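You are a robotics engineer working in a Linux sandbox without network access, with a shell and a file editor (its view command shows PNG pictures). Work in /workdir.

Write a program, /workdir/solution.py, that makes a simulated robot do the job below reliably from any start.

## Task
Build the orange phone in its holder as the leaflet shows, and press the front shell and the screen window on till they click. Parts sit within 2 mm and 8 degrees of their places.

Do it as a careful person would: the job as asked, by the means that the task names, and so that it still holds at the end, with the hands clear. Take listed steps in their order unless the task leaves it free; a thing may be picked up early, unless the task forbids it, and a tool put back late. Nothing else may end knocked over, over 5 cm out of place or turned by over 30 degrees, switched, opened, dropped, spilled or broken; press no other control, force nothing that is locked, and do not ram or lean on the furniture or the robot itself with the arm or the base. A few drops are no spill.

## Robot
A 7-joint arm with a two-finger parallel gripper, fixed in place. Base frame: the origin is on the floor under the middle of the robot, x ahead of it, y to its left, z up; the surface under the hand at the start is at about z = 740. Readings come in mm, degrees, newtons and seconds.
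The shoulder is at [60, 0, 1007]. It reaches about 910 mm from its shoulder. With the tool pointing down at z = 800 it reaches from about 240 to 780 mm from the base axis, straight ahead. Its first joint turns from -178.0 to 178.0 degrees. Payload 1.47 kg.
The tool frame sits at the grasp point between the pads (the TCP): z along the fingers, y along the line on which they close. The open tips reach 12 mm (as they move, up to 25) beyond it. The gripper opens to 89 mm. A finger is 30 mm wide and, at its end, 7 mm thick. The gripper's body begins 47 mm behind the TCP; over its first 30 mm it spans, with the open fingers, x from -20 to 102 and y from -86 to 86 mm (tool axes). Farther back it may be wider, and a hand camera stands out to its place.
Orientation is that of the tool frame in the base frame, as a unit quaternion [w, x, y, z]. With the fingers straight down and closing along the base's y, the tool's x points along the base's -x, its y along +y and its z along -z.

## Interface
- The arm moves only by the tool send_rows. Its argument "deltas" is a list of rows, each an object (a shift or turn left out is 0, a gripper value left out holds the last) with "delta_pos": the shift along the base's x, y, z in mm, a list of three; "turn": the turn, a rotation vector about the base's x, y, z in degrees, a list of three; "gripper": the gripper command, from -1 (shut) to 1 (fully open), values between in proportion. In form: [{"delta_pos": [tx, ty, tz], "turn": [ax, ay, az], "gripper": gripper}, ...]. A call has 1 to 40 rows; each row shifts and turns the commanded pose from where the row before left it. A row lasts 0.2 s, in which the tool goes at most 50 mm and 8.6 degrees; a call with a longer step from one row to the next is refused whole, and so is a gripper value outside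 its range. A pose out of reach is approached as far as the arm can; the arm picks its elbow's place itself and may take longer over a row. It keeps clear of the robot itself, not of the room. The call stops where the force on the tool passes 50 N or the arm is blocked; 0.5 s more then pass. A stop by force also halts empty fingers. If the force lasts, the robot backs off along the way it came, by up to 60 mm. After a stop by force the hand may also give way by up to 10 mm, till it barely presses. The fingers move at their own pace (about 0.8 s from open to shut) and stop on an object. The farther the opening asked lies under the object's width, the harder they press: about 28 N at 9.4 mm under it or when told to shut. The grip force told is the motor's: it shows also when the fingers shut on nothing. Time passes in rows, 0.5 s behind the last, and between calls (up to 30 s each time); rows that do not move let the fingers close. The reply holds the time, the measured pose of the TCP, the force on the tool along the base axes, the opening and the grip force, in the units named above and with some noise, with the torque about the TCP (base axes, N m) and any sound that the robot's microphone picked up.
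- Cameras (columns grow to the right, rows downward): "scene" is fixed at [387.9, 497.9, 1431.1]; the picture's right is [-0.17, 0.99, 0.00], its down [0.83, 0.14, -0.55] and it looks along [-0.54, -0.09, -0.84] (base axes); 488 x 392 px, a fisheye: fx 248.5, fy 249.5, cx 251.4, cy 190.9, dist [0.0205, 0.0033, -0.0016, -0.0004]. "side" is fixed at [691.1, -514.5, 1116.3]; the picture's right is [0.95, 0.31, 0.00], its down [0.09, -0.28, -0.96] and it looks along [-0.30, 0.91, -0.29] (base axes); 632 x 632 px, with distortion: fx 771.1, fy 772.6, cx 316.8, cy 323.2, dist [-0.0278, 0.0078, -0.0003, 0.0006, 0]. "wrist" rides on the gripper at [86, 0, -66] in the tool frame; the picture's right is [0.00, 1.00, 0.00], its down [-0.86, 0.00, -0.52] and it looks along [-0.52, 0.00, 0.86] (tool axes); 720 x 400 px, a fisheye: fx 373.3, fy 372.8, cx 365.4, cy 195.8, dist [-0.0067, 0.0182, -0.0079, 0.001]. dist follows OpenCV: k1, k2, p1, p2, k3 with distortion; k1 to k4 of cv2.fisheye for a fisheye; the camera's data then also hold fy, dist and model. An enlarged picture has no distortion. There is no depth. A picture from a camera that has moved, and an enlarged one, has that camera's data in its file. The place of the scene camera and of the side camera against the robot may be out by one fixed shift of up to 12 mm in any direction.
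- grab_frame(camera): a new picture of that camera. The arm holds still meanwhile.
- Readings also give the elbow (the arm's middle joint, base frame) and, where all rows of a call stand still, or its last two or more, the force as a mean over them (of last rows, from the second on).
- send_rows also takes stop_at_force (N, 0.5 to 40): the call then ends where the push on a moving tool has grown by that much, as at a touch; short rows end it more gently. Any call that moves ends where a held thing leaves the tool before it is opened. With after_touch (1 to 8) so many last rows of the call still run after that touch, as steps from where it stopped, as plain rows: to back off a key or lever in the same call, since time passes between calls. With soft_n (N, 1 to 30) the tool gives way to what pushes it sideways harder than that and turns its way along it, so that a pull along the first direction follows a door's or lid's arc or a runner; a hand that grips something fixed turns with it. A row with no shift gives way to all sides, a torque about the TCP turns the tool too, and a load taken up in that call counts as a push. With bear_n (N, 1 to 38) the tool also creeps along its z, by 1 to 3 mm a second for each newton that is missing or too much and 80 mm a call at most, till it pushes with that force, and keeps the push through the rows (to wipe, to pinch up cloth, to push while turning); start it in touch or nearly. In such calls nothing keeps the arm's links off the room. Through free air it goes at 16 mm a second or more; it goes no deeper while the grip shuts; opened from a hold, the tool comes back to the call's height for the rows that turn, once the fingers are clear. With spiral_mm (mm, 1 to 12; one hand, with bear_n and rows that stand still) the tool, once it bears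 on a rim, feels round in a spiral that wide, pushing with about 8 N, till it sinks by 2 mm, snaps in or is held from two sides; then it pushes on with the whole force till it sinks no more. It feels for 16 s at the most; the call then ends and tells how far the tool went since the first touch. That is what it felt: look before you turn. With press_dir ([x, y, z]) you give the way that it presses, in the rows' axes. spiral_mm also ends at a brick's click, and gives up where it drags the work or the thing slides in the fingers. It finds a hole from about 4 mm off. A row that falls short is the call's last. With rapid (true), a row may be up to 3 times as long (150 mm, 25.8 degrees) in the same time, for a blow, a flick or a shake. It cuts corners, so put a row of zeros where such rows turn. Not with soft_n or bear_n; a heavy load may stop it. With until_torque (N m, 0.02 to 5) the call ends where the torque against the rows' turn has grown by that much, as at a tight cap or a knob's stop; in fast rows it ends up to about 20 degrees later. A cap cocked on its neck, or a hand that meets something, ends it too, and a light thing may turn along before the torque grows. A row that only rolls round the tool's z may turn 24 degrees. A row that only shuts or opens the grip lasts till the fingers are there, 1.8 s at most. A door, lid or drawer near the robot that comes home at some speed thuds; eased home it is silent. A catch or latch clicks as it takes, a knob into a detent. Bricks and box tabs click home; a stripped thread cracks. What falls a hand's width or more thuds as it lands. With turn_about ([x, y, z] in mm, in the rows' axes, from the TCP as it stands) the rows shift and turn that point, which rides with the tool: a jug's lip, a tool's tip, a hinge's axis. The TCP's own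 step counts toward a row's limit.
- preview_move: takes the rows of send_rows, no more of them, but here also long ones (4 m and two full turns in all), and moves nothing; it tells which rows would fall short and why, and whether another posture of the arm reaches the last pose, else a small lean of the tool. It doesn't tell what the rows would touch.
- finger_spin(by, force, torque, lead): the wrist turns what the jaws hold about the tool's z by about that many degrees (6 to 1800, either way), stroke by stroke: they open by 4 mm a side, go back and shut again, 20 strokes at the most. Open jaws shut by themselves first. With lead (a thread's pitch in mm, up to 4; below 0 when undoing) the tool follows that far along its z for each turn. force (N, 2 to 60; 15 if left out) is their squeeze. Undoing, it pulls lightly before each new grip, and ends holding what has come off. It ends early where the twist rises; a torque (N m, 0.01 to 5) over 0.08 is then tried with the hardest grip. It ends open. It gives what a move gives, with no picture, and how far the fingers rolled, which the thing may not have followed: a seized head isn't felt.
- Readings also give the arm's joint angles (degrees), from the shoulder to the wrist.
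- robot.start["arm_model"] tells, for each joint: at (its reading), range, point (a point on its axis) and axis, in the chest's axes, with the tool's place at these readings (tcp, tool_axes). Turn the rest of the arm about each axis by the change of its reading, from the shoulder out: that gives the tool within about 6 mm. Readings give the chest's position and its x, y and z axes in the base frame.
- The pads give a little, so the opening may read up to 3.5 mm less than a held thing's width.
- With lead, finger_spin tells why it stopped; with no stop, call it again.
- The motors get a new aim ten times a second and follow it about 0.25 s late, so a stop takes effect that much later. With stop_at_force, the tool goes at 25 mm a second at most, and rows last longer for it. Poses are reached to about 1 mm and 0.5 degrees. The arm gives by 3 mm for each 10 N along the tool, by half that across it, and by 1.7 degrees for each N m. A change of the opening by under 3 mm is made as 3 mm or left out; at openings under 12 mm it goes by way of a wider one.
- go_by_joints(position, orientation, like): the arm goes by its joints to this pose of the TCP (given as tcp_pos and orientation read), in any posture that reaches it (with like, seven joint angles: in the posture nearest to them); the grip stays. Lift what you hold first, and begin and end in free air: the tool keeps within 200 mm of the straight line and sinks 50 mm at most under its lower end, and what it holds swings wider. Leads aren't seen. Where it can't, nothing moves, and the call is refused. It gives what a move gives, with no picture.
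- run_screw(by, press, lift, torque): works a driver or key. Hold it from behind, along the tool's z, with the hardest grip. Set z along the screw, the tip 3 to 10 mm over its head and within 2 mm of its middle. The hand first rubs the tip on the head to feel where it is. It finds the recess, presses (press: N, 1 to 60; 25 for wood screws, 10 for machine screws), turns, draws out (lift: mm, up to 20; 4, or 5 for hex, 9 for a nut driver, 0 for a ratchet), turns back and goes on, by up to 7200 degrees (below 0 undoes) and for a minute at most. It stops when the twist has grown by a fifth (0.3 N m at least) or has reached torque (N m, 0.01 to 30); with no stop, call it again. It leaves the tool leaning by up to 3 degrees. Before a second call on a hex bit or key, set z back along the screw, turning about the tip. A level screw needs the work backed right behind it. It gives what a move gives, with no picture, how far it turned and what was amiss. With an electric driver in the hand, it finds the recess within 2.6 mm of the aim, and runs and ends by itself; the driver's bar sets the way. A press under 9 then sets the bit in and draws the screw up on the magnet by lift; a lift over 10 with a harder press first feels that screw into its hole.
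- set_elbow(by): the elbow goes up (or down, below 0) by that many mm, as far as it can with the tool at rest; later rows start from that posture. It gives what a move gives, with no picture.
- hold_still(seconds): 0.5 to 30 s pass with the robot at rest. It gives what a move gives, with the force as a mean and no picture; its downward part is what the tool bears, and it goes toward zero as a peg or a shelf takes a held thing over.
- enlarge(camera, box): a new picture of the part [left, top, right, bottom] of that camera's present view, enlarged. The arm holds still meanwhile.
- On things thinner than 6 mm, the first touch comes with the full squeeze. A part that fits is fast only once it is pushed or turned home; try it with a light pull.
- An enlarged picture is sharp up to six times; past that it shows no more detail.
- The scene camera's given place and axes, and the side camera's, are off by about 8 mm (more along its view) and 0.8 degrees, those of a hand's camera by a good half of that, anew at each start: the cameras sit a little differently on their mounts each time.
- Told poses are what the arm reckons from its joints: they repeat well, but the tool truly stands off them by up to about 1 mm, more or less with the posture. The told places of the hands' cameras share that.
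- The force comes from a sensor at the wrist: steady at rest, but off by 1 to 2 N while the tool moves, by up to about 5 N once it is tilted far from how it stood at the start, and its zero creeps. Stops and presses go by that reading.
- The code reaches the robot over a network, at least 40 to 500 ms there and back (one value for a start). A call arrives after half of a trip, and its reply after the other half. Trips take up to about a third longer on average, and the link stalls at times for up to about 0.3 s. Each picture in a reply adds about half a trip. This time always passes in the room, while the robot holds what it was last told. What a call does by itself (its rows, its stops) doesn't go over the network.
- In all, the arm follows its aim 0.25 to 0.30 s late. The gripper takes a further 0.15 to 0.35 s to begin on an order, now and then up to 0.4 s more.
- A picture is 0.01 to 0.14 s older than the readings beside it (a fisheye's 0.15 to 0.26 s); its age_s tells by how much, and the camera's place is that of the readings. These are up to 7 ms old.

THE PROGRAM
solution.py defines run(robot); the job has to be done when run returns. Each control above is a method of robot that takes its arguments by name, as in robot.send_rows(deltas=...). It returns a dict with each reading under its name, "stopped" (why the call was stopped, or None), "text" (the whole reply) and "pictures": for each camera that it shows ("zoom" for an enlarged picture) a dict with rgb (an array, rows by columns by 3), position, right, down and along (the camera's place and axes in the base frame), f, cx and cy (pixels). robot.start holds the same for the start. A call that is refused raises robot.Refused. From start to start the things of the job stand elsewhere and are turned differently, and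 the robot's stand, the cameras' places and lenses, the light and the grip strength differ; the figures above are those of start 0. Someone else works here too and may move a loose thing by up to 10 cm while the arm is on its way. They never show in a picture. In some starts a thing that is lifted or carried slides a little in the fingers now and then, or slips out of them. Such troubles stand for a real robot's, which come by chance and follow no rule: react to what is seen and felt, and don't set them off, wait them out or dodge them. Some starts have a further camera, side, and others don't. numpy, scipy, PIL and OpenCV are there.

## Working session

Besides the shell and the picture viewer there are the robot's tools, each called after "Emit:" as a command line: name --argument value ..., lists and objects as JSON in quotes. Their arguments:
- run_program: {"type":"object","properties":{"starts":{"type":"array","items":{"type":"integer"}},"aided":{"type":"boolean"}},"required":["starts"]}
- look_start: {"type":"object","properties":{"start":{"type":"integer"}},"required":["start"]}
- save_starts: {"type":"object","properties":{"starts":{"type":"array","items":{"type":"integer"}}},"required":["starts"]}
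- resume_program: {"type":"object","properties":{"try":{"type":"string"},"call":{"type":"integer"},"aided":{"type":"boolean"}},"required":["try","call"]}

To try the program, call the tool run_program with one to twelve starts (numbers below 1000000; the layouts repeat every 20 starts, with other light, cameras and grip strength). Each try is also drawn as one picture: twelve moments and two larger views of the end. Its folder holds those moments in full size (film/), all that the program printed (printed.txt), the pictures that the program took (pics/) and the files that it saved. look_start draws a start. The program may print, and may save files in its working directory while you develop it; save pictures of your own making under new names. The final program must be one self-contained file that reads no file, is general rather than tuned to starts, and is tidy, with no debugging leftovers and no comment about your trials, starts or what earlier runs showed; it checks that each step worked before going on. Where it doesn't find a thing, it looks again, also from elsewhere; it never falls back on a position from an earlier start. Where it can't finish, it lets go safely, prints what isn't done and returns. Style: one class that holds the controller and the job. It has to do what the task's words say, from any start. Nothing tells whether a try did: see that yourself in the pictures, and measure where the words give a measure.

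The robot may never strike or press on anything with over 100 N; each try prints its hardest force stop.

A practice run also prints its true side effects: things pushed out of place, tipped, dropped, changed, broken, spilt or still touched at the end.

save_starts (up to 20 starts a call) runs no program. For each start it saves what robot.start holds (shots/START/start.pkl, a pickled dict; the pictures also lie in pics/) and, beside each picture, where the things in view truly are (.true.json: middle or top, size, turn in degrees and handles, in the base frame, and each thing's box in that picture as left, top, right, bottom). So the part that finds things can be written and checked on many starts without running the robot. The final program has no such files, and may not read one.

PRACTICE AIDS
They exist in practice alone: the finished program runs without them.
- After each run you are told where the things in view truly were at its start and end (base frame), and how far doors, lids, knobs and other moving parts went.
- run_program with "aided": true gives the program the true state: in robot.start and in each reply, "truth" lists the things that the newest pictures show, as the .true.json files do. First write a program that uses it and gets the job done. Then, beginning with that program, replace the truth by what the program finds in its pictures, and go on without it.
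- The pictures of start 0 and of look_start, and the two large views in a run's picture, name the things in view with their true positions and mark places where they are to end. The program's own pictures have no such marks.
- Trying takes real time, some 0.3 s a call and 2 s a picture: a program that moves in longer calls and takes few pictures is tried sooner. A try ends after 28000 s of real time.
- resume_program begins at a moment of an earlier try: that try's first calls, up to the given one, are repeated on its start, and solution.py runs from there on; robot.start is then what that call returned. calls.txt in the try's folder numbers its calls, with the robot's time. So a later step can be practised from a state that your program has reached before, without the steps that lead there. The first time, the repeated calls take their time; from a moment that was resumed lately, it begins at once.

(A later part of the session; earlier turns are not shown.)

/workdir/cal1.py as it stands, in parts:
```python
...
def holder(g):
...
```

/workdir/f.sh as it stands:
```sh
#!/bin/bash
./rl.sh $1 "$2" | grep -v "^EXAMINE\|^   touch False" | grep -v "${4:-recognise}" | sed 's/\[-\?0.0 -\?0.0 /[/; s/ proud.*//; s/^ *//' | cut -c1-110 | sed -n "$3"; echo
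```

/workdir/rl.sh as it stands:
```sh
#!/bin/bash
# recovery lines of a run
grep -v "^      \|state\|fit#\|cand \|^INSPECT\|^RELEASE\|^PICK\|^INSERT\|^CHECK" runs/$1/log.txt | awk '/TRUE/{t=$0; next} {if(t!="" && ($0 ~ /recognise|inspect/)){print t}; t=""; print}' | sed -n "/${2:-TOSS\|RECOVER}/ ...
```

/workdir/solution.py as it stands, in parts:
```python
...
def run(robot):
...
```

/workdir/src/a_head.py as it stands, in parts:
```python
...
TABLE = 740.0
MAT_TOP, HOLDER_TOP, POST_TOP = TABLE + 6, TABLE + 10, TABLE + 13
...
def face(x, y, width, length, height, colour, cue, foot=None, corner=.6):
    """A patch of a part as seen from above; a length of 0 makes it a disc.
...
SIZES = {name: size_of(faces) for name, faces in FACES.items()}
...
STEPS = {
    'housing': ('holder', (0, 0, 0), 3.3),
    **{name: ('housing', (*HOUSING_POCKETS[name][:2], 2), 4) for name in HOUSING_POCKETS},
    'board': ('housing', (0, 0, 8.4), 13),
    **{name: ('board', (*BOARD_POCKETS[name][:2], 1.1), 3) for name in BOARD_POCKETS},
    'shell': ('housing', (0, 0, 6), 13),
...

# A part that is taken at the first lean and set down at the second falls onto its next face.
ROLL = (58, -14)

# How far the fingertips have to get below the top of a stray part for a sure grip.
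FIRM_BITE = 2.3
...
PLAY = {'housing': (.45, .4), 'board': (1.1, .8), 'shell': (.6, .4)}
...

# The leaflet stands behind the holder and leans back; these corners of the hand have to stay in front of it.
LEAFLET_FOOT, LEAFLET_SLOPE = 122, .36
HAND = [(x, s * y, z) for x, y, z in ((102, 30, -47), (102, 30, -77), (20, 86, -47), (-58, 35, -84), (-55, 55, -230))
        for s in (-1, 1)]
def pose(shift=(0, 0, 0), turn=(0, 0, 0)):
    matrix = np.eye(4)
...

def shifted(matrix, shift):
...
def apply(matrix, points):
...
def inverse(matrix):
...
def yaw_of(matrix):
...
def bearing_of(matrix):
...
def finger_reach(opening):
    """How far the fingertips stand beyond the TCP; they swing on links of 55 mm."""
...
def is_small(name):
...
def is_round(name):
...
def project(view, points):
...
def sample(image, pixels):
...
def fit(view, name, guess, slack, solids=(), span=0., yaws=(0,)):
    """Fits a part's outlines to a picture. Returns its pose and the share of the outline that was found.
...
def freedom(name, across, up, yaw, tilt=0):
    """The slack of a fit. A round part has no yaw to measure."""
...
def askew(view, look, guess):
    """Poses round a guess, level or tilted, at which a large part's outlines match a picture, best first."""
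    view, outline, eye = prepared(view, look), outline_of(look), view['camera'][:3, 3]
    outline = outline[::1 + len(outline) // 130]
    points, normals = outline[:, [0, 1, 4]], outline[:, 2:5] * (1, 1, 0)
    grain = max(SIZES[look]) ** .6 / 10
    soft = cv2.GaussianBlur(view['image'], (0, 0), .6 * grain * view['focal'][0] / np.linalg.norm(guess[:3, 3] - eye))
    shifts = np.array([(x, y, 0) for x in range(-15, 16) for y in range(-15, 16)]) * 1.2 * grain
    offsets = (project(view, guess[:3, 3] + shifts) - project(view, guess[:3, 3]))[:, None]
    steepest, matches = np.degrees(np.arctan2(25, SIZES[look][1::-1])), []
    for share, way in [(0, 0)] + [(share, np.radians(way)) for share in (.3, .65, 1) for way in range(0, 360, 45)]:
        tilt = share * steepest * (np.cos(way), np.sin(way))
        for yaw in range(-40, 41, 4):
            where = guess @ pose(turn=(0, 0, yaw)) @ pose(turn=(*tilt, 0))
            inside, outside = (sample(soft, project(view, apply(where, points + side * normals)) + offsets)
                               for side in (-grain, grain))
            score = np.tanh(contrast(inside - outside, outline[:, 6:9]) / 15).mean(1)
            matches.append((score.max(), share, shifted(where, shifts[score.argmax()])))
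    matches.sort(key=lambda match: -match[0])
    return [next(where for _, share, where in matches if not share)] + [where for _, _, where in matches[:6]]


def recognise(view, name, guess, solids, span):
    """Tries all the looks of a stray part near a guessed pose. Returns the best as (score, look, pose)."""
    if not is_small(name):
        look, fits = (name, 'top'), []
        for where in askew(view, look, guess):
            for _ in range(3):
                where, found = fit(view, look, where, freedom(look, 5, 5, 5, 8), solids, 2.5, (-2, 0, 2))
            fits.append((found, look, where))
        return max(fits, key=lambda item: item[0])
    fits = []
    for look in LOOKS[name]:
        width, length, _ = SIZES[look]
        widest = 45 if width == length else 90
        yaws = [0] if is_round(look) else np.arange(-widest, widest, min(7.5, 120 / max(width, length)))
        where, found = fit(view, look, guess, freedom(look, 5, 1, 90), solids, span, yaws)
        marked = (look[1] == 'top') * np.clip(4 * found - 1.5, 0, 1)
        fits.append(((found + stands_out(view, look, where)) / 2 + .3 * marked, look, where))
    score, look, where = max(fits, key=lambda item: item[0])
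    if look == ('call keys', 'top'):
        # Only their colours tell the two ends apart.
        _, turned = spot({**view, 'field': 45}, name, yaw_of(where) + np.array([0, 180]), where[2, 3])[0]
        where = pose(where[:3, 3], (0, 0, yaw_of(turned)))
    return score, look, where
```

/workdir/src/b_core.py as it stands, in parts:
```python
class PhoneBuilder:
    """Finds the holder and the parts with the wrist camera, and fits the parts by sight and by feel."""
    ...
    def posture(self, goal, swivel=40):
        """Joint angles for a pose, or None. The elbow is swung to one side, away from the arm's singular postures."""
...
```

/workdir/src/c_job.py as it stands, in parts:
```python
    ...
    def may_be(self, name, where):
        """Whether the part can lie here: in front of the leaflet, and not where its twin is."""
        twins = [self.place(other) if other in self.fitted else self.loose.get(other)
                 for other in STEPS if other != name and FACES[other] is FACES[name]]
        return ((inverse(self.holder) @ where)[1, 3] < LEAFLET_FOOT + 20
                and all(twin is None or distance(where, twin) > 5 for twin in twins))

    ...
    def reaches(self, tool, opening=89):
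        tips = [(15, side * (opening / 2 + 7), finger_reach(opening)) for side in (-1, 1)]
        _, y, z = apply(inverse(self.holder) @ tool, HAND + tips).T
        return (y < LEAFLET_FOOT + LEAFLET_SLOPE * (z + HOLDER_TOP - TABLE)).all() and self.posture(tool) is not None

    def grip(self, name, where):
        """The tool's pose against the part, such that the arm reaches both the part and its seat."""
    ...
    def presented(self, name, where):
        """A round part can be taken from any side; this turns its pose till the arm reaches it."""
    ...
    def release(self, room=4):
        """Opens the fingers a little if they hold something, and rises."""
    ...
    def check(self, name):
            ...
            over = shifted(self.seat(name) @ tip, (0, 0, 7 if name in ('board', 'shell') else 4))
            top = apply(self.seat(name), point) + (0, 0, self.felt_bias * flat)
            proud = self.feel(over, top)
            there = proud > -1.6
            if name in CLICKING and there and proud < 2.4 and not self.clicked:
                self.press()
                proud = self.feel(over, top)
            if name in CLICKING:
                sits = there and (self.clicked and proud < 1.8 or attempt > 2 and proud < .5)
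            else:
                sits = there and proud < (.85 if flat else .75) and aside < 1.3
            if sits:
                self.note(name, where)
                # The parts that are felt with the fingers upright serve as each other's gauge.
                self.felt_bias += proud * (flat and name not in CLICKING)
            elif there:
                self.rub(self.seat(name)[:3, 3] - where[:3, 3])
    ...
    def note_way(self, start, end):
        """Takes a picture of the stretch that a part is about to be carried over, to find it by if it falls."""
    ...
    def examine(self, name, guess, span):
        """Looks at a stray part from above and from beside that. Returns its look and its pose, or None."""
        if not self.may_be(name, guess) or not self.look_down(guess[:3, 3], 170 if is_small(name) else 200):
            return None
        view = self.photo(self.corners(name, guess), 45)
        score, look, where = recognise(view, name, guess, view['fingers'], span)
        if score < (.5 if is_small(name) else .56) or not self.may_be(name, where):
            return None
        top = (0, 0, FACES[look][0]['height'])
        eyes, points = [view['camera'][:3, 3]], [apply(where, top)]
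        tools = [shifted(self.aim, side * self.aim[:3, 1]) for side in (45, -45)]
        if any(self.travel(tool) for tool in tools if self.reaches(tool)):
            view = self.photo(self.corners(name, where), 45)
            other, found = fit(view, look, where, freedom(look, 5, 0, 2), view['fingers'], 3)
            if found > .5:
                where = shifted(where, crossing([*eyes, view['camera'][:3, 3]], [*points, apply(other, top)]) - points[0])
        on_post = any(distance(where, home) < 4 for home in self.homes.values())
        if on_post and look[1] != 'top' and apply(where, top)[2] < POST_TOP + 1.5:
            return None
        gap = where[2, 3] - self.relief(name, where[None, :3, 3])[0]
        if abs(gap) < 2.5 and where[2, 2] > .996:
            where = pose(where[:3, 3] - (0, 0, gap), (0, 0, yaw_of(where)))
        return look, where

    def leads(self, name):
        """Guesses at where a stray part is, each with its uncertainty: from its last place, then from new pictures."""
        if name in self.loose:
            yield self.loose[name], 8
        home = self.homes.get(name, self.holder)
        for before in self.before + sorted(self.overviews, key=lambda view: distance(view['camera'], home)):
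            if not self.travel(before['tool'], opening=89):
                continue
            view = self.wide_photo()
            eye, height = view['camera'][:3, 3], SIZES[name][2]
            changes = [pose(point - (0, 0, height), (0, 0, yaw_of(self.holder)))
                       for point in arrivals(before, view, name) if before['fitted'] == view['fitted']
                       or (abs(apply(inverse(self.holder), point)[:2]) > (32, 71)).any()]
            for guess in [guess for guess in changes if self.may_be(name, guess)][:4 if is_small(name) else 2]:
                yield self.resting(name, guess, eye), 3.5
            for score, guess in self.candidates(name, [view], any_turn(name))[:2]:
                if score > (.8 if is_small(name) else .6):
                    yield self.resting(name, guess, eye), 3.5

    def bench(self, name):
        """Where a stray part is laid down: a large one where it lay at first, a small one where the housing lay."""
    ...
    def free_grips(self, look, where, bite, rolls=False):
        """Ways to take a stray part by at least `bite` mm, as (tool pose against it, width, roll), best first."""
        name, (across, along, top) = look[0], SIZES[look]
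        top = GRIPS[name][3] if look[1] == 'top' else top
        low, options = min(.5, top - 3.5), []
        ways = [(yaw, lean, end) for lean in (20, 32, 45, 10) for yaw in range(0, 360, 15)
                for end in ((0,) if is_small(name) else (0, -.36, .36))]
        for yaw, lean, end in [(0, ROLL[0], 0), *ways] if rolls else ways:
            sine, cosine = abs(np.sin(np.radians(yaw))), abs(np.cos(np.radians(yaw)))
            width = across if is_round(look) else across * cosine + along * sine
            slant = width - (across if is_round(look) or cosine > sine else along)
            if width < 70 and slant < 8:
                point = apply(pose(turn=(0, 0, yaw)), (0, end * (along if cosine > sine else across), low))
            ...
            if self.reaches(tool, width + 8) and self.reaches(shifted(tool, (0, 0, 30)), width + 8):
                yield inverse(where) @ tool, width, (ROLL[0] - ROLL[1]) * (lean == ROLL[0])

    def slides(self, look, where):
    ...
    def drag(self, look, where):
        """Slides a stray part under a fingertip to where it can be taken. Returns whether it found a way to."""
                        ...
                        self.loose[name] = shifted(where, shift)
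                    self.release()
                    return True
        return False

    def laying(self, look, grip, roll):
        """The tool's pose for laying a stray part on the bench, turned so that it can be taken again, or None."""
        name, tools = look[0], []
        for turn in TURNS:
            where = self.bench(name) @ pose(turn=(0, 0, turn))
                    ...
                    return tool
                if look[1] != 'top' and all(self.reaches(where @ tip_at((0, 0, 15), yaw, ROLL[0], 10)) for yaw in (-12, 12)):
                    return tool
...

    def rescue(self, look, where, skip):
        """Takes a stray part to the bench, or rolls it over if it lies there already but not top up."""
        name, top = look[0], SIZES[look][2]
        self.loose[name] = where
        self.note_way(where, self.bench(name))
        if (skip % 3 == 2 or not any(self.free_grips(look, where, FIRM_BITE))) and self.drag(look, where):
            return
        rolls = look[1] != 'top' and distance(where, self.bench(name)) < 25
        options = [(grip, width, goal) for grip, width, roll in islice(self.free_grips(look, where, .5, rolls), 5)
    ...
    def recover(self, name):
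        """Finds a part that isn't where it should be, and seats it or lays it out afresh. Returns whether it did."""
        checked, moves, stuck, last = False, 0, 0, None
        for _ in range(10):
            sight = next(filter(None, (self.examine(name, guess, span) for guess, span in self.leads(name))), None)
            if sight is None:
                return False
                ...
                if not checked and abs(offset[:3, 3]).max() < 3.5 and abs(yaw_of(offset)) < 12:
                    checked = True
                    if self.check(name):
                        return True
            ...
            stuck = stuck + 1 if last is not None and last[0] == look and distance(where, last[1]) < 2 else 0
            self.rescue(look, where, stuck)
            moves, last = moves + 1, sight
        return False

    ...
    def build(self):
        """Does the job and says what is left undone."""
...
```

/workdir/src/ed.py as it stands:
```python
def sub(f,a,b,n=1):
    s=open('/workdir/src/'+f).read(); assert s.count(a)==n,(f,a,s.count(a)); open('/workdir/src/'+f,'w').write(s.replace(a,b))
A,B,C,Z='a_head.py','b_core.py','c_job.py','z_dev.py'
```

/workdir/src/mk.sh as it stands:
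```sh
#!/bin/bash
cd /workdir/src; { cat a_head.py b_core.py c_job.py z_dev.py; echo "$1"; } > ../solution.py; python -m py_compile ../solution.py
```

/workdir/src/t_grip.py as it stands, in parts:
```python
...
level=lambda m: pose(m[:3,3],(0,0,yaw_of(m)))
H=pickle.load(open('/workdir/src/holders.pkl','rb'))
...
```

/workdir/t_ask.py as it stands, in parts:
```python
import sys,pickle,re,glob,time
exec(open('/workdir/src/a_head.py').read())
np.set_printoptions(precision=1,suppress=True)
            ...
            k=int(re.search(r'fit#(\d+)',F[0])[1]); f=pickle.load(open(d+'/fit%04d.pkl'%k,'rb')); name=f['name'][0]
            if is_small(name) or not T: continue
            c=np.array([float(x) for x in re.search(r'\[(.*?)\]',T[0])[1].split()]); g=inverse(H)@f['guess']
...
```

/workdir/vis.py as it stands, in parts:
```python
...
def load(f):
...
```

View /workdir/v/a.png

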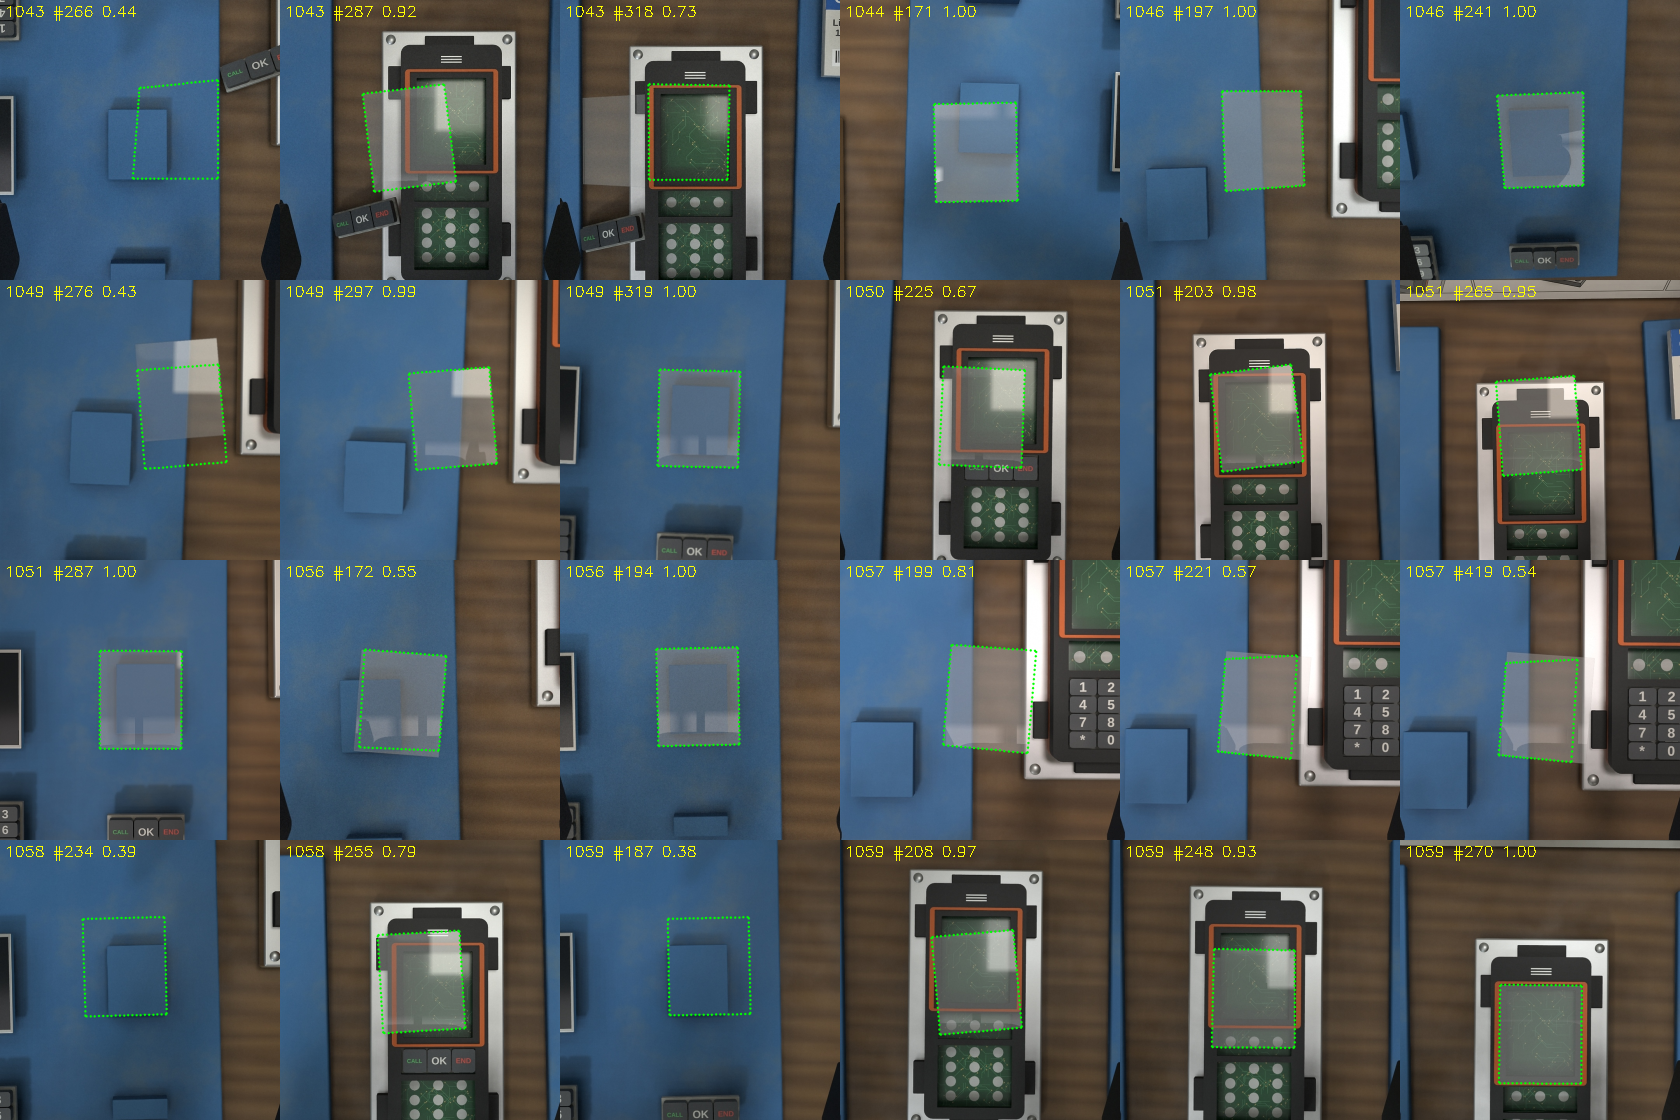

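```bash
cd /workdir/src && cat > /tmp/e.py <<'EOF'
from ed import *
sub(A,"""# A part that is taken at the first lean and set down at the second falls onto its next face.
ROLL = (58, -14)
""","""# A part that is to be rolled onto its next face is taken at this lean.
ROLL_LEAN = 58
""")
sub(A,"""# The leaflet stands behind the holder and leans back; these corners of the hand have to stay in front of it.
LEAFLET_FOOT, LEAFLET_SLOPE = 122, .36
""","""# The leaflet stands behind the holder and leans back, and other people's things stand beyond the mats on both sides.
# These corners of the hand have to stay clear of them.
LEAFLET_FOOT, LEAFLET_SLOPE, MATS_END, CLUTTER_HEIGHT = 135, .36, 285, 55
""")
sub(C,"LEAFLET_FOOT + 20","LEAFLET_FOOT + 7")
sub(C,"""        tips = [(15, side * (opening / 2 + 7), finger_reach(opening)) for side in (-1, 1)]
        _, y, z = apply(inverse(self.holder) @ tool, HAND + tips).T
        return (y < LEAFLET_FOOT + LEAFLET_SLOPE * (z + HOLDER_TOP - TABLE)).all() and self.posture(tool) is not None
""","""        \"\"\"Whether the arm can take up a pose with the hand clear of what stands round the work.\"\"\"
        tips = [(x, side * (opening / 2 + 7), finger_reach(opening)) for x in (-15, 15) for side in (-1, 1)]
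        for points, margin in ((HAND, 13), (tips, 4)):
            x, y, height = (apply(inverse(self.holder) @ tool, points) + (0, 0, HOLDER_TOP - TABLE)).T
            if ((y > LEAFLET_FOOT - margin + LEAFLET_SLOPE * height) | (abs(x) > MATS_END) & (height < CLUTTER_HEIGHT)).any():
                return False
        return self.posture(tool) is not None
""")
sub(C,"[(0, ROLL[0], 0), *ways]","[(0, ROLL_LEAN, 0), *ways]")
sub(C,"""                yield inverse(where) @ tool, width, (ROLL[0] - ROLL[1]) * (lean == ROLL[0])
""","""                past_tipping = np.clip(1.2 * np.degrees(np.arctan2(along, top)), 65, 88)
                yield inverse(where) @ tool, width, past_tipping * (lean == ROLL_LEAN)
""")
sub(C,"yaw, ROLL[0], 10","yaw, ROLL_LEAN, 10")
sub(C,"""        if name in self.loose:
            yield self.loose[name], 8
""","""        if name in self.loose:
            yield from [(self.loose[name], span) for span in ((8, 18) if is_small(name) else (8,))]
""")
sub(C,"""        if abs(gap) < 2.5 and where[2, 2] > .996:""","""        if gap < -4 and name == 'window':
            return None
        if abs(gap) < 2.5 and where[2, 2] > .996:""")
sub(C,"""attempt > 2 and proud < .5)""","""attempt > 2 and proud < .5 and aside < 1)""")
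sub(C,'''        """Takes a stray part to the bench, or rolls it over if it lies there already but not top up."""
        name, top = look[0], SIZES[look][2]
        self.loose[name] = where
        self.note_way(where, self.bench(name))
        if (skip % 3 == 2 or not any(self.free_grips(look, where, FIRM_BITE))) and self.drag(look, where):
            return
''','''        """Takes a stray part to the bench, or rolls it over if it lies there already. Returns whether it found a way to."""
        name, top = look[0], SIZES[look][2]
        self.loose[name] = where
        self.note_way(where, self.bench(name))
        if (skip % 3 == 2 or not any(self.free_grips(look, where, FIRM_BITE))) and self.drag(look, where):
            return True
''')
sub(C,"""            self.release()
            return

    def recover""","""            self.release()
            break
        return bool(options)

    def sightings(self, name):
        return filter(None, (self.examine(name, guess, span) for guess, span in self.leads(name)))

    def recover""")
sub(C,"""        checked, moves, stuck, last = False, 0, 0, None
        for _ in range(10):
            sight = next(filter(None, (self.examine(name, guess, span) for guess, span in self.leads(name))), None)
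""","""        checked, moves, stuck, last, sightings = False, 0, 0, None, self.sightings(name)
        for _ in range(10):
            sight = next(sightings, None)
""")
sub(C,"""                    checked = True
                    if self.check""","""                    checked, sightings = True, self.sightings(name)
                    if self.check""")
sub(C,"""            self.rescue(look, where, stuck)
            moves, last = moves + 1, sight
""","""            if stuck < 5 and self.rescue(look, where, stuck):
                moves, last, sightings = moves + 1, sight, self.sightings(name)
""")
EOF
PYTHONPATH=. python /tmp/e.py; cat > t_hand2.py <<'EOF'
exec(open('/workdir/src/t_grip.py').read().split("if __name__")[0])
T=pickle.load(open('/workdir/src/truth.pkl','rb'))
new=b.reaches
def old(tool, opening=89):
    tips = [(15, side * (opening / 2 + 7), finger_reach(opening)) for side in (-1, 1)]
    _, y, z = apply(inverse(b.holder) @ tool, HAND + tips).T
    return (y < 122 + LEAFLET_SLOPE * (z + HOLDER_TOP - TABLE)).all() and b.posture(tool) is not None
for L in range(20):
    b.holder=level(H[L]); b.holder[2,3]=750; b.fitted={k:np.eye(4) for k in('housing','board','shell')}; b.elbow_side=-1 if bearing_of(b.holder)>0 else 1
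    out=[]; xs=[]
    for n in STEPS:
        w=T[L].get(n)
        if w is None: continue
        xs.append((inverse(b.holder)@w)[0,3])
        if is_round(n): w=b.presented(n,pose(w[:3,3],(0,0,yaw_of(b.holder))))
        G=[]
        for b.reaches in (old,new):
            g=b.grip(n,w); G.append(None if g is None else (round(yaw_of(g)-90+360)%360,round(np.degrees(np.arccos(-g[2,2])))))
        if G[0]!=G[1] or g is None: out.append((n,G))
        if g is not None:
            ok=[any(b.reaches(shifted(w@g@pose((0,s,0)),(0,0,l))) for s in ss for l in (20,35,50)) for ss in ((50,-50),(0,))]
            if not all(ok): out.append((n,'view',ok))
    print(L,'%.0f %.0f'%(min(xs),max(xs)),out)
EOF
python t_hand2.py
```

```text
0 -216 216 []
1 -215 237 []
2 -211 238 []
3 -212 224 []
4 -224 251 []
5 -226 232 []
6 -222 220 []
7 -204 237 []
8 -209 222 [('ringer', [(322, 35), (322, 30)])]
9 -222 211 []
10 -220 235 []
11 -204 239 []
12 -203 254 [('board', [(0, 10), None])]
13 -218 233 []
14 -232 222 []
15 -232 237 []
16 -226 252 [('board', [(0, 10), None])]
17 -213 244 []
18 -216 223 []
19 -217 253 [('board', [(0, 10), None])]
```

```bash
cd /workdir; ./f.sh 028_start1043 "TOSS number" 1,70p
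```

```text
(no output)
```

```bash
cd /workdir/src && cat > /tmp/e.py <<'EOF'
from ed import *
sub(A,"stand beyond the mats on both sides","stand beyond the left mat")
sub(A,"135, .36, 285, 55","135, .36, -290, 55")
sub(C,"(abs(x) > MATS_END)","(x < MATS_END)")
EOF
PYTHONPATH=. python /tmp/e.py; python t_hand2.py | grep "(" ; cd ..; cat rl.sh; grep -n "TOSS\|^=>" runs/028_start1043/log.txt; awk '/TOSS call/{p=1} p' runs/028_start1043/log.txt | grep -v "^      [0-9]* [sg]" | grep -v "fit#\|state\|EXAMINE\|recognise" | cut -c1-130 | head -70
```

```text
8 -209 222 [('ringer', [(322, 35), (322, 30)])]
#!/bin/bash
# recovery lines of a run
grep -v "^      \|state\|fit#\|cand \|^INSPECT\|^RELEASE\|^PICK\|^INSERT\|^CHECK" runs/$1/log.txt | awk '/TRUE/{t=$0; next} {if(t!="" && ($0 ~ /recognise|inspect/)){print t}; t=""; print}' | sed -n "/${2:-TOSS\|RECOVER}/,\$p" | sed 's/\.[0-9][0-9]\]/]/g; s/\(\.[0-9]\)[0-9]/\1/g' | cut -c1-170
84:TOSS housing [-51.90 15.37 0.00] 13.8468970550631
214:=> housing False off  picks 1 touches 1 t=260 real 294
279:=> housing True off [-0.37 0.06] picks 2 touches 2 t=327 real 404
305:TOSS motor [100.72 -62.92 0.00] 25
397:=> motor False off  picks 1 touches 1 t=486 real 262
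456:=> motor True off [0.52 0.01] picks 2 touches 2 t=547 real 360
526:=> board True off [-0.13 0.23] picks 1 touches 2 t=620 real 149
552:TOSS call keys [-47.08 -31.27 0.00] 25
874:=> call keys False off  picks 1 touches 1 t=1161 real 858
927:=> call keys False off  picks 1 touches 2 t=1242 real 987
986:=> call keys False off  picks 1 touches 3 t=1324 real 1122
1044:=> call keys False off  picks 1 touches 4 t=1413 real 1249
1101:=> call keys False off  picks 1 touches 5 t=1502 real 1384
1177:=> shell True off [-0.37 0.39] picks 1 touches 2 t=1599 real 172
1205:TOSS window [-21.55 15.11 0.00] -3.704262347687915
1946:=> window False off  picks 1 touches 0 t=2134 real 870
TOSS call keys [-47.08 -31.27 0.00] 25
RELEASE call keys
RECOVER call keys
   TRUE [-48.85 -36.43 1.71] yaw 21 tilt 24 [740.0, 765.0]
   arrivals#271 ['[-44.22 -34.56]', '[-116.85 -148.03]']
   TRUE [-48.85 -36.43 1.71] yaw 21 tilt 24 [740.0, 765.0]
   examine None
   TRUE [-48.85 -36.43 1.71] yaw 21 tilt 24 [740.0, 765.0]
   examine None
   cand call keys [('0.79', '[-212.87 -148.43]', 1), ('0.67', '[-120.01 -61.30]', 0), ('0.66', '[-119.79 -100.92]', 0)]
   TRUE [-48.85 -36.43 1.71] yaw 21 tilt 24 [740.0, 765.0]
   arrivals#277 ['[-117.61 -147.75]']
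   TRUE [-48.85 -36.43 1.71] yaw 21 tilt 24 [740.0, 765.0]
   examine None
   cand call keys [('0.88', '[-212.92 -148.67]', 1), ('0.81', '[-212.78 -164.04]', 0), ('0.77', '[-120.44 -62.16]', 0)]
   TRUE [-48.85 -36.43 1.71] yaw 21 tilt 24 [740.0, 765.0]
   TRUE [-48.85 -36.43 1.71] yaw 21 tilt 24 [740.0, 765.0]
   examine ('side', '[-209.86 -146.53 16.36][-0.00 0.00 0.40]')
RESCUE ('call keys', 'side') [-209.86 -146.53 16.36][-0.00 0.00 0.40] 0
   TRUE [-48.85 -36.43 1.71] yaw 21 tilt 24 [740.0, 765.0]
   grips [(0, 20, 0, '0.5'), (-180, 20, 0, '0.5'), (0, 32, 0, '0.5'), (-180, 32, 0, '0.5'), (0, 45, 0, '0.5')]
   touch False tip 15.61 proud -1.29
RELEASE call keys
   TRUE [-48.85 -36.43 1.71] yaw 21 tilt 24 [740.0, 765.0]
   TRUE [-48.85 -36.43 1.71] yaw 21 tilt 24 [740.0, 765.0]
   examine ('back', '[-209.99 -150.62 19.21][-0.00 0.00 0.45]')
RESCUE ('call keys', 'back') [-209.99 -150.62 19.21][-0.00 0.00 0.45] 0
   TRUE [-48.85 -36.43 1.71] yaw 21 tilt 24 [740.0, 765.0]
   grips [(0, 20, 0, '0.5'), (-180, 20, 0, '0.5'), (0, 32, 0, '0.5'), (-180, 32, 0, '0.5'), (0, 45, 0, '0.5')]
   touch False tip 19.61 proud 2.71
RELEASE call keys
   TRUE [-48.85 -36.43 1.71] yaw 21 tilt 24 [740.0, 765.0]
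   TRUE [-48.85 -36.43 1.71] yaw 21 tilt 24 [740.0, 765.0]
   examine ('back', '[-209.42 -150.03 23.73][-0.00 0.00 0.40]')
RESCUE ('call keys', 'back') [-209.42 -150.03 23.73][-0.00 0.00 0.40] 1
   TRUE [-48.85 -36.43 1.71] yaw 21 tilt 24 [740.0, 765.0]
   grips [(0, 20, 0, '0.5'), (-180, 20, 0, '0.5'), (0, 32, 0, '0.5'), (-180, 32, 0, '0.5'), (0, 45, 0, '0.5')]
   touch False tip 22.63 proud 5.73
RELEASE call keys
   TRUE [-48.85 -36.43 1.71] yaw 21 tilt 24 [740.0, 765.0]
   examine None
   TRUE [-48.85 -36.43 1.71] yaw 21 tilt 24 [740.0, 765.0]
   arrivals#338 []
   cand call keys [('0.91', '[-212.70 -149.26]', 0), ('0.86', '[-212.59 -162.43]', 2), ('0.70', '[-122.60 -61.97]', 0)]
   TRUE [-48.85 -36.43 1.71] yaw 21 tilt 24 [740.0, 765.0]
   TRUE [-48.85 -36.43 1.71] yaw 21 tilt 24 [740.0, 765.0]
   examine ('side', '[-216.13 -146.31 -0.20][-0.00 -0.00 0.38]')
RESCUE ('call keys', 'side') [-216.13 -146.31 -0.20][-0.00 -0.00 0.38] 0
   TRUE [-48.85 -36.43 1.71] yaw 21 tilt 24 [740.0, 765.0]
   grips [(15, 10, 0, '3.5'), (15, 20, 0, '6.7'), (15, 32, 0, '7.1'), (15, 45, 0, '9.1'), (0, 20, 0, '10.5')]
   touch False tip 2.84 proud -14.06
RELEASE call keys
   TRUE [-48.85 -36.43 1.71] yaw 21 tilt 24 [740.0, 765.0]
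   TRUE [-48.85 -36.43 1.71] yaw 21 tilt 24 [740.0, 765.0]
   examine ('top', '[-208.66 -150.42 2.54][-0.00 -0.00 -4.76]')
RESCUE ('call keys', 'top') [-208.66 -150.42 2.54][-0.00 -0.00 -4.76] 0
   TRUE [-48.85 -36.43 1.71] yaw 21 tilt 24 [740.0, 765.0]
   grips [(-30, 20, 0, '0.5'), (-30, 32, 0, '1.0'), (-30, 10, 0, '0.5'), (-210, 45, 0, '3.5'), (-30, 45, 0, '3.5')]
   touch False tip 2.23 proud -14.67
RELEASE call keys
   TRUE [-48.85 -36.43 1.71] yaw 21 tilt 24 [740.0, 765.0]
   examine None
   TRUE [-48.85 -36.43 1.71] yaw 21 tilt 24 [740.0, 765.0]
   arrivals#373 ['[-236.77 -158.37]', '[-196.21 -155.00]']
   TRUE [-48.85 -36.43 1.71] yaw 21 tilt 24 [740.0, 765.0]
   TRUE [-48.85 -36.43 1.71] yaw 21 tilt 24 [740.0, 765.0]
   examine ('side', '[-236.74 -158.02 -4.28][-0.00 -0.00 -85.42]')
RESCUE ('call keys', 'side') [-236.74 -158.02 -4.28][-0.00 -0.00 -85.42] 0
   TRUE [-48.85 -36.43 1.71] yaw 21 tilt 24 [740.0, 765.0]
   grips [(0, 20, 0, '0.5'), (-180, 20, 0, '0.5'), (0, 32, 0, '0.5'), (-180, 32, 0, '0.5'), (0, 45, 0, '0.5')]
```

```bash
cd /workdir/src && cat > /tmp/e.py <<'EOF'
from ed import *
sub(A,'''def recognise(view, name, guess, solids, span):
    """Tries all the looks of a stray part near a guessed pose. Returns the best as (score, look, pose)."""
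    if not is_small(name):
        look, fits = (name, 'top'), []
        for where in askew(view, look, guess):
            for _ in range(3):
                where, found = fit(view, look, where, freedom(look, 5, 5, 5, 8), solids, 2.5, (-2, 0, 2))
            fits.append((found, look, where))
        return max(fits, key=lambda item: item[0])
''','''def fit_askew(view, look, guess, solids):
    """Fits a long part that may lie turned, and tilted against something."""
    fits = []
    for where in askew(view, look, guess):
        for _ in range(3):
            where, found = fit(view, look, where, freedom(look, 5, 5, 5, 8), solids, 2.5, (-2, 0, 2))
        fits.append((where, found))
    return max(fits, key=lambda item: item[1])


def recognise(view, name, guess, solids, span):
    """Tries all the looks of a stray part near a guessed pose. Returns the best as (score, look, pose)."""
    if not is_small(name):
        where, found = fit_askew(view, (name, 'top'), guess, solids)
        return found, (name, 'top'), where
''')
sub(A,'''        marked = (look[1] == 'top')''','''        if look[1] == 'top' and width > 25 and found < .8:
            tilted, found_tilted = fit_askew(view, look, guess, solids)
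            if found_tilted > max(.6, found + .1):
                where, found = tilted, found_tilted
        marked = (look[1] == 'top')''')
sub(A,'''        where = pose(where[:3, 3], (0, 0, yaw_of(turned)))
''','''        where = where @ pose(turn=(0, 0, yaw_of(turned) - yaw_of(where)))
''')
sub(A,"at which a large part's outlines","at which a part's outlines")
sub(C,'''                if score > (.8 if is_small(name) else .6):
                    yield''','''                if score > .8 and not self.taken(name, guess) or score > .6 and not is_small(name):
                    yield''')
sub(C,'''    def leads(self, name):''','''    def taken(self, name, where):
        """Whether another part is known to lie at this place."""
        others = {**self.loose, **{other: self.place(other) for other in self.fitted if other not in PLAY}}
        return any((2 * abs(inverse(place) @ where)[:2, 3] < SIZES[other][:2]).all()
                   for other, place in others.items() if other != name)

    def leads(self, name):''')
EOF
PYTHONPATH=. python /tmp/e.py; cd ..; sed -i 's/if is_small(name) or not T: continue/if max(SIZES[name])<25 or not T or (os.environ.get("S") and not is_small(name)): continue/; s/^import sys,/import os,sys,/; s/s=%.2f.%s,/s=%.2f'"'"'%s,look[1],/' t_ask.py; S=1 python t_ask.py 026 027 028 2>&1 | cut -c1-170
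```

```text
/workdir/t_ask.py:22: SyntaxWarning: invalid escape sequence '\S'
  print(d[-4:],k,name,'lead off %.0f'%e,'s=%.2f'%s,look[1],'err',apply(R,(0,0,SIZES[name][2]/2))-c,'yaw %.0f tilt %.0f'%(yaw_of(R),np.degrees(np.arccos(R[2,2]))),'| true'
1014 72 aerial lead off 4 s=1.16 top err [ 0.5  1.4 -0.2] yaw -14 tilt 0 | true yaw -14 tilt 3 5s
1014 76 aerial lead off 1 s=1.29 top err [ 0.9  0.6 -0.4] yaw 0 tilt 0 | true yaw 0 tilt 0 1s
1022 88 call keys lead off 10 s=1.19 top err [-0.3  0.6 -0.8] yaw -44 tilt 3 | true yaw -44 tilt 3 6s
1022 92 call keys lead off 2 s=1.13 top err [-0.  -0.5 -0.2] yaw -47 tilt 0 | true yaw -47 tilt 2 2s
1022 96 call keys lead off 0 s=1.19 top err [-0.3  0.2 -0.5] yaw 15 tilt 0 | true yaw 15 tilt 0 2s
1043 148 call keys lead off 5 s=0.70 top err [ -0.6  -0.8 -10.5] yaw -160 tilt 20 | true yaw 21 tilt 24 6s
1043 151 call keys lead off 130 s=0.25 side err [ -67.1 -109.5   -3. ] yaw 1 tilt 0 | true yaw 21 tilt 24 6s
1043 157 call keys lead off 197 s=0.82 top err [-163.5 -133.5    3.9] yaw 0 tilt 2 | true yaw 21 tilt 24 6s
1043 176 call keys lead off 200 s=0.46 side err [-167.1 -109.2    1.4] yaw -5 tilt 0 | true yaw 21 tilt 24 6s
1043 183 call keys lead off 223 s=0.50 side err [-187.9 -121.5   -2.7] yaw -85 tilt 0 | true yaw 21 tilt 24 6s
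1043 191 call keys lead off 221 s=0.49 side err [-185.8 -119.9   -3. ] yaw -91 tilt 0 | true yaw 21 tilt 24 6s
1043 195 call keys lead off 171 s=0.28 back err [-162.8   44.7   -2.8] yaw -1 tilt 0 | true yaw 21 tilt 24 6s
1043 201 call keys lead off 180 s=0.84 top err [-177.8   31.2   -3.1] yaw -91 tilt 0 | true yaw 21 tilt 24 6s
1044 97 aerial lead off 4 s=1.28 top err [-0.4  0.1 -4.5] yaw -35 tilt 0 | true yaw -35 tilt 15 1s
1044 101 aerial lead off 1 s=1.30 top err [ 0.3 -0.  -0.6] yaw -5 tilt 0 | true yaw -5 tilt 0 1s
1044 132 call keys lead off 3 s=1.14 top err [-0.4 -0.  -0.3] yaw 22 tilt 0 | true yaw 22 tilt 2 2s
1044 136 call keys lead off 1 s=1.19 top err [-0.5 -0.1 -0.7] yaw -2 tilt 0 | true yaw -2 tilt 0 2s
1050 174 call keys lead off 2 s=1.02 top err [-0.1 -0.3 -1.3] yaw -165 tilt 17 | true yaw 15 tilt 18 5s
1050 178 call keys lead off 3 s=1.15 top err [-0.2 -0.6 -0.7] yaw 178 tilt 0 | true yaw 178 tilt 0 2s
1050 186 call keys lead off 2 s=1.13 top err [ 0.1 -0.3 -0.9] yaw -13 tilt 0 | true yaw -14 tilt 0 2s
1050 190 call keys lead off 0 s=1.18 top err [-0.7 -0.6 -0.9] yaw -3 tilt 0 | true yaw -3 tilt 0 2s
1056 133 call keys lead off 3 s=1.17 top err [-1.   1.3 -0.3] yaw 28 tilt 0 | true yaw 28 tilt 0 6s
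1056 137 call keys lead off 1 s=1.20 top err [-0.7  0.3 -0.3] yaw 1 tilt 0 | true yaw 0 tilt 0 2s
1058 183 call keys lead off 1 s=1.11 top err [-0.5  0.4 -1.1] yaw 27 tilt 11 | true yaw 27 tilt 12 6s
1058 187 call keys lead off 1 s=1.19 top err [-0.4 -0.2 -1.3] yaw 2 tilt 0 | true yaw 2 tilt 0 2s
1058 192 call keys lead off 64 s=0.04 side err [-14.2 -62.1  -0.6] yaw 38 tilt 0 | true yaw 11 tilt 0 6s
1058 195 call keys lead off 2 s=1.20 top err [-0.3  0.1 -1.1] yaw 11 tilt 0 | true yaw 11 tilt 0 2s
```

```bash
cd /workdir/src && cat > /tmp/e.py <<'EOF'
from ed import *
s=open('/workdir/src/a_head.py').read()
i=s.index("        # Only their colours tell"); j=s.index("    return score, look, where",i)
s=s[:i]+'''        # Only the red and the green lettering tell the two ends apart.
        lettering = [[(side * x, y, 7.4) for x in np.linspace(10, 18, 25) for y in (-1, 0, 1)] for side in (-1, 1)]
        left, right = sample(view['image'], project(view, apply(where, lettering))).mean(1) @ (1, -1, 0)
        where = where @ pose(turn=(0, 0, 180 * (left > right)))
'''+s[j:]
open('/workdir/src/a_head.py','w').write(s)
EOF
PYTHONPATH=. python /tmp/e.py; cd ..; S=1 python t_ask.py 027 028 2>&1 | grep "keys.*off . " | cut -c1-170
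cat > src/mkf.sh <<'EOF'
#!/bin/bash
cd /workdir/src; { cat a_head.py b_core.py c_job.py; printf '\n\ndef run(robot):\n    PhoneBuilder(robot).build()\n'; } > ../solution.py; python -m py_compile ../solution.py; wc ../solution.py
EOF
chmod +x src/mkf.sh; cat sm2.py; cd src; ./mk.sh "GOON=False"
```

```text
1022 92 call keys lead off 2 s=1.13 top err [-0.  -0.5 -0.2] yaw -47 tilt 0 | true yaw -47 tilt 2 2s
1022 96 call keys lead off 0 s=1.19 top err [-0.3  0.2 -0.5] yaw 15 tilt 0 | true yaw 15 tilt 0 2s
1043 148 call keys lead off 5 s=0.70 top err [ -0.6  -0.8 -10.5] yaw 20 tilt 20 | true yaw 21 tilt 24 6s
1044 132 call keys lead off 3 s=1.14 top err [-0.4 -0.  -0.3] yaw 22 tilt 0 | true yaw 22 tilt 2 1s
1044 136 call keys lead off 1 s=1.19 top err [-0.5 -0.1 -0.7] yaw -2 tilt 0 | true yaw -2 tilt 0 1s
1050 174 call keys lead off 2 s=1.02 top err [-0.1 -0.3 -1.3] yaw 15 tilt 17 | true yaw 15 tilt 18 5s
1050 178 call keys lead off 3 s=1.15 top err [-0.2 -0.6 -0.7] yaw 178 tilt 0 | true yaw 178 tilt 0 1s
1050 186 call keys lead off 2 s=1.13 top err [ 0.1 -0.3 -0.9] yaw -13 tilt 0 | true yaw -14 tilt 0 2s
1050 190 call keys lead off 0 s=1.18 top err [-0.7 -0.6 -0.9] yaw -3 tilt 0 | true yaw -3 tilt 0 1s
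1056 133 call keys lead off 3 s=1.17 top err [-1.   1.3 -0.3] yaw 28 tilt 0 | true yaw 28 tilt 0 5s
1056 137 call keys lead off 1 s=1.20 top err [-0.7  0.3 -0.3] yaw 1 tilt 0 | true yaw 0 tilt 0 1s
1058 183 call keys lead off 1 s=1.11 top err [-0.5  0.4 -1.1] yaw 27 tilt 11 | true yaw 27 tilt 12 5s
1058 187 call keys lead off 1 s=1.19 top err [-0.4 -0.2 -1.3] yaw 2 tilt 0 | true yaw 2 tilt 0 1s
1058 195 call keys lead off 2 s=1.20 top err [-0.3  0.1 -1.1] yaw 11 tilt 0 | true yaw 11 tilt 0 1s
# only the attempts that were not clean
import subprocess,sys,re
out=subprocess.run([sys.executable,'sm.py']+sys.argv[1:],capture_output=True,text=True).stdout
part=None
for l in out.splitlines():
    if not l.startswith(' '): part=l; continue
    if part=='None': continue
    if l.endswith(' ok') and 'RUB' not in l and ' x' not in l and '!' not in l and 'PF' not in l and ' S1' not in l and len(re.findall(r' [TF]\[',l))<3: continue
    print(part[:7],re.sub(r'\| #','|',l.strip()).replace('proud ','p').replace('   ',' '))
```

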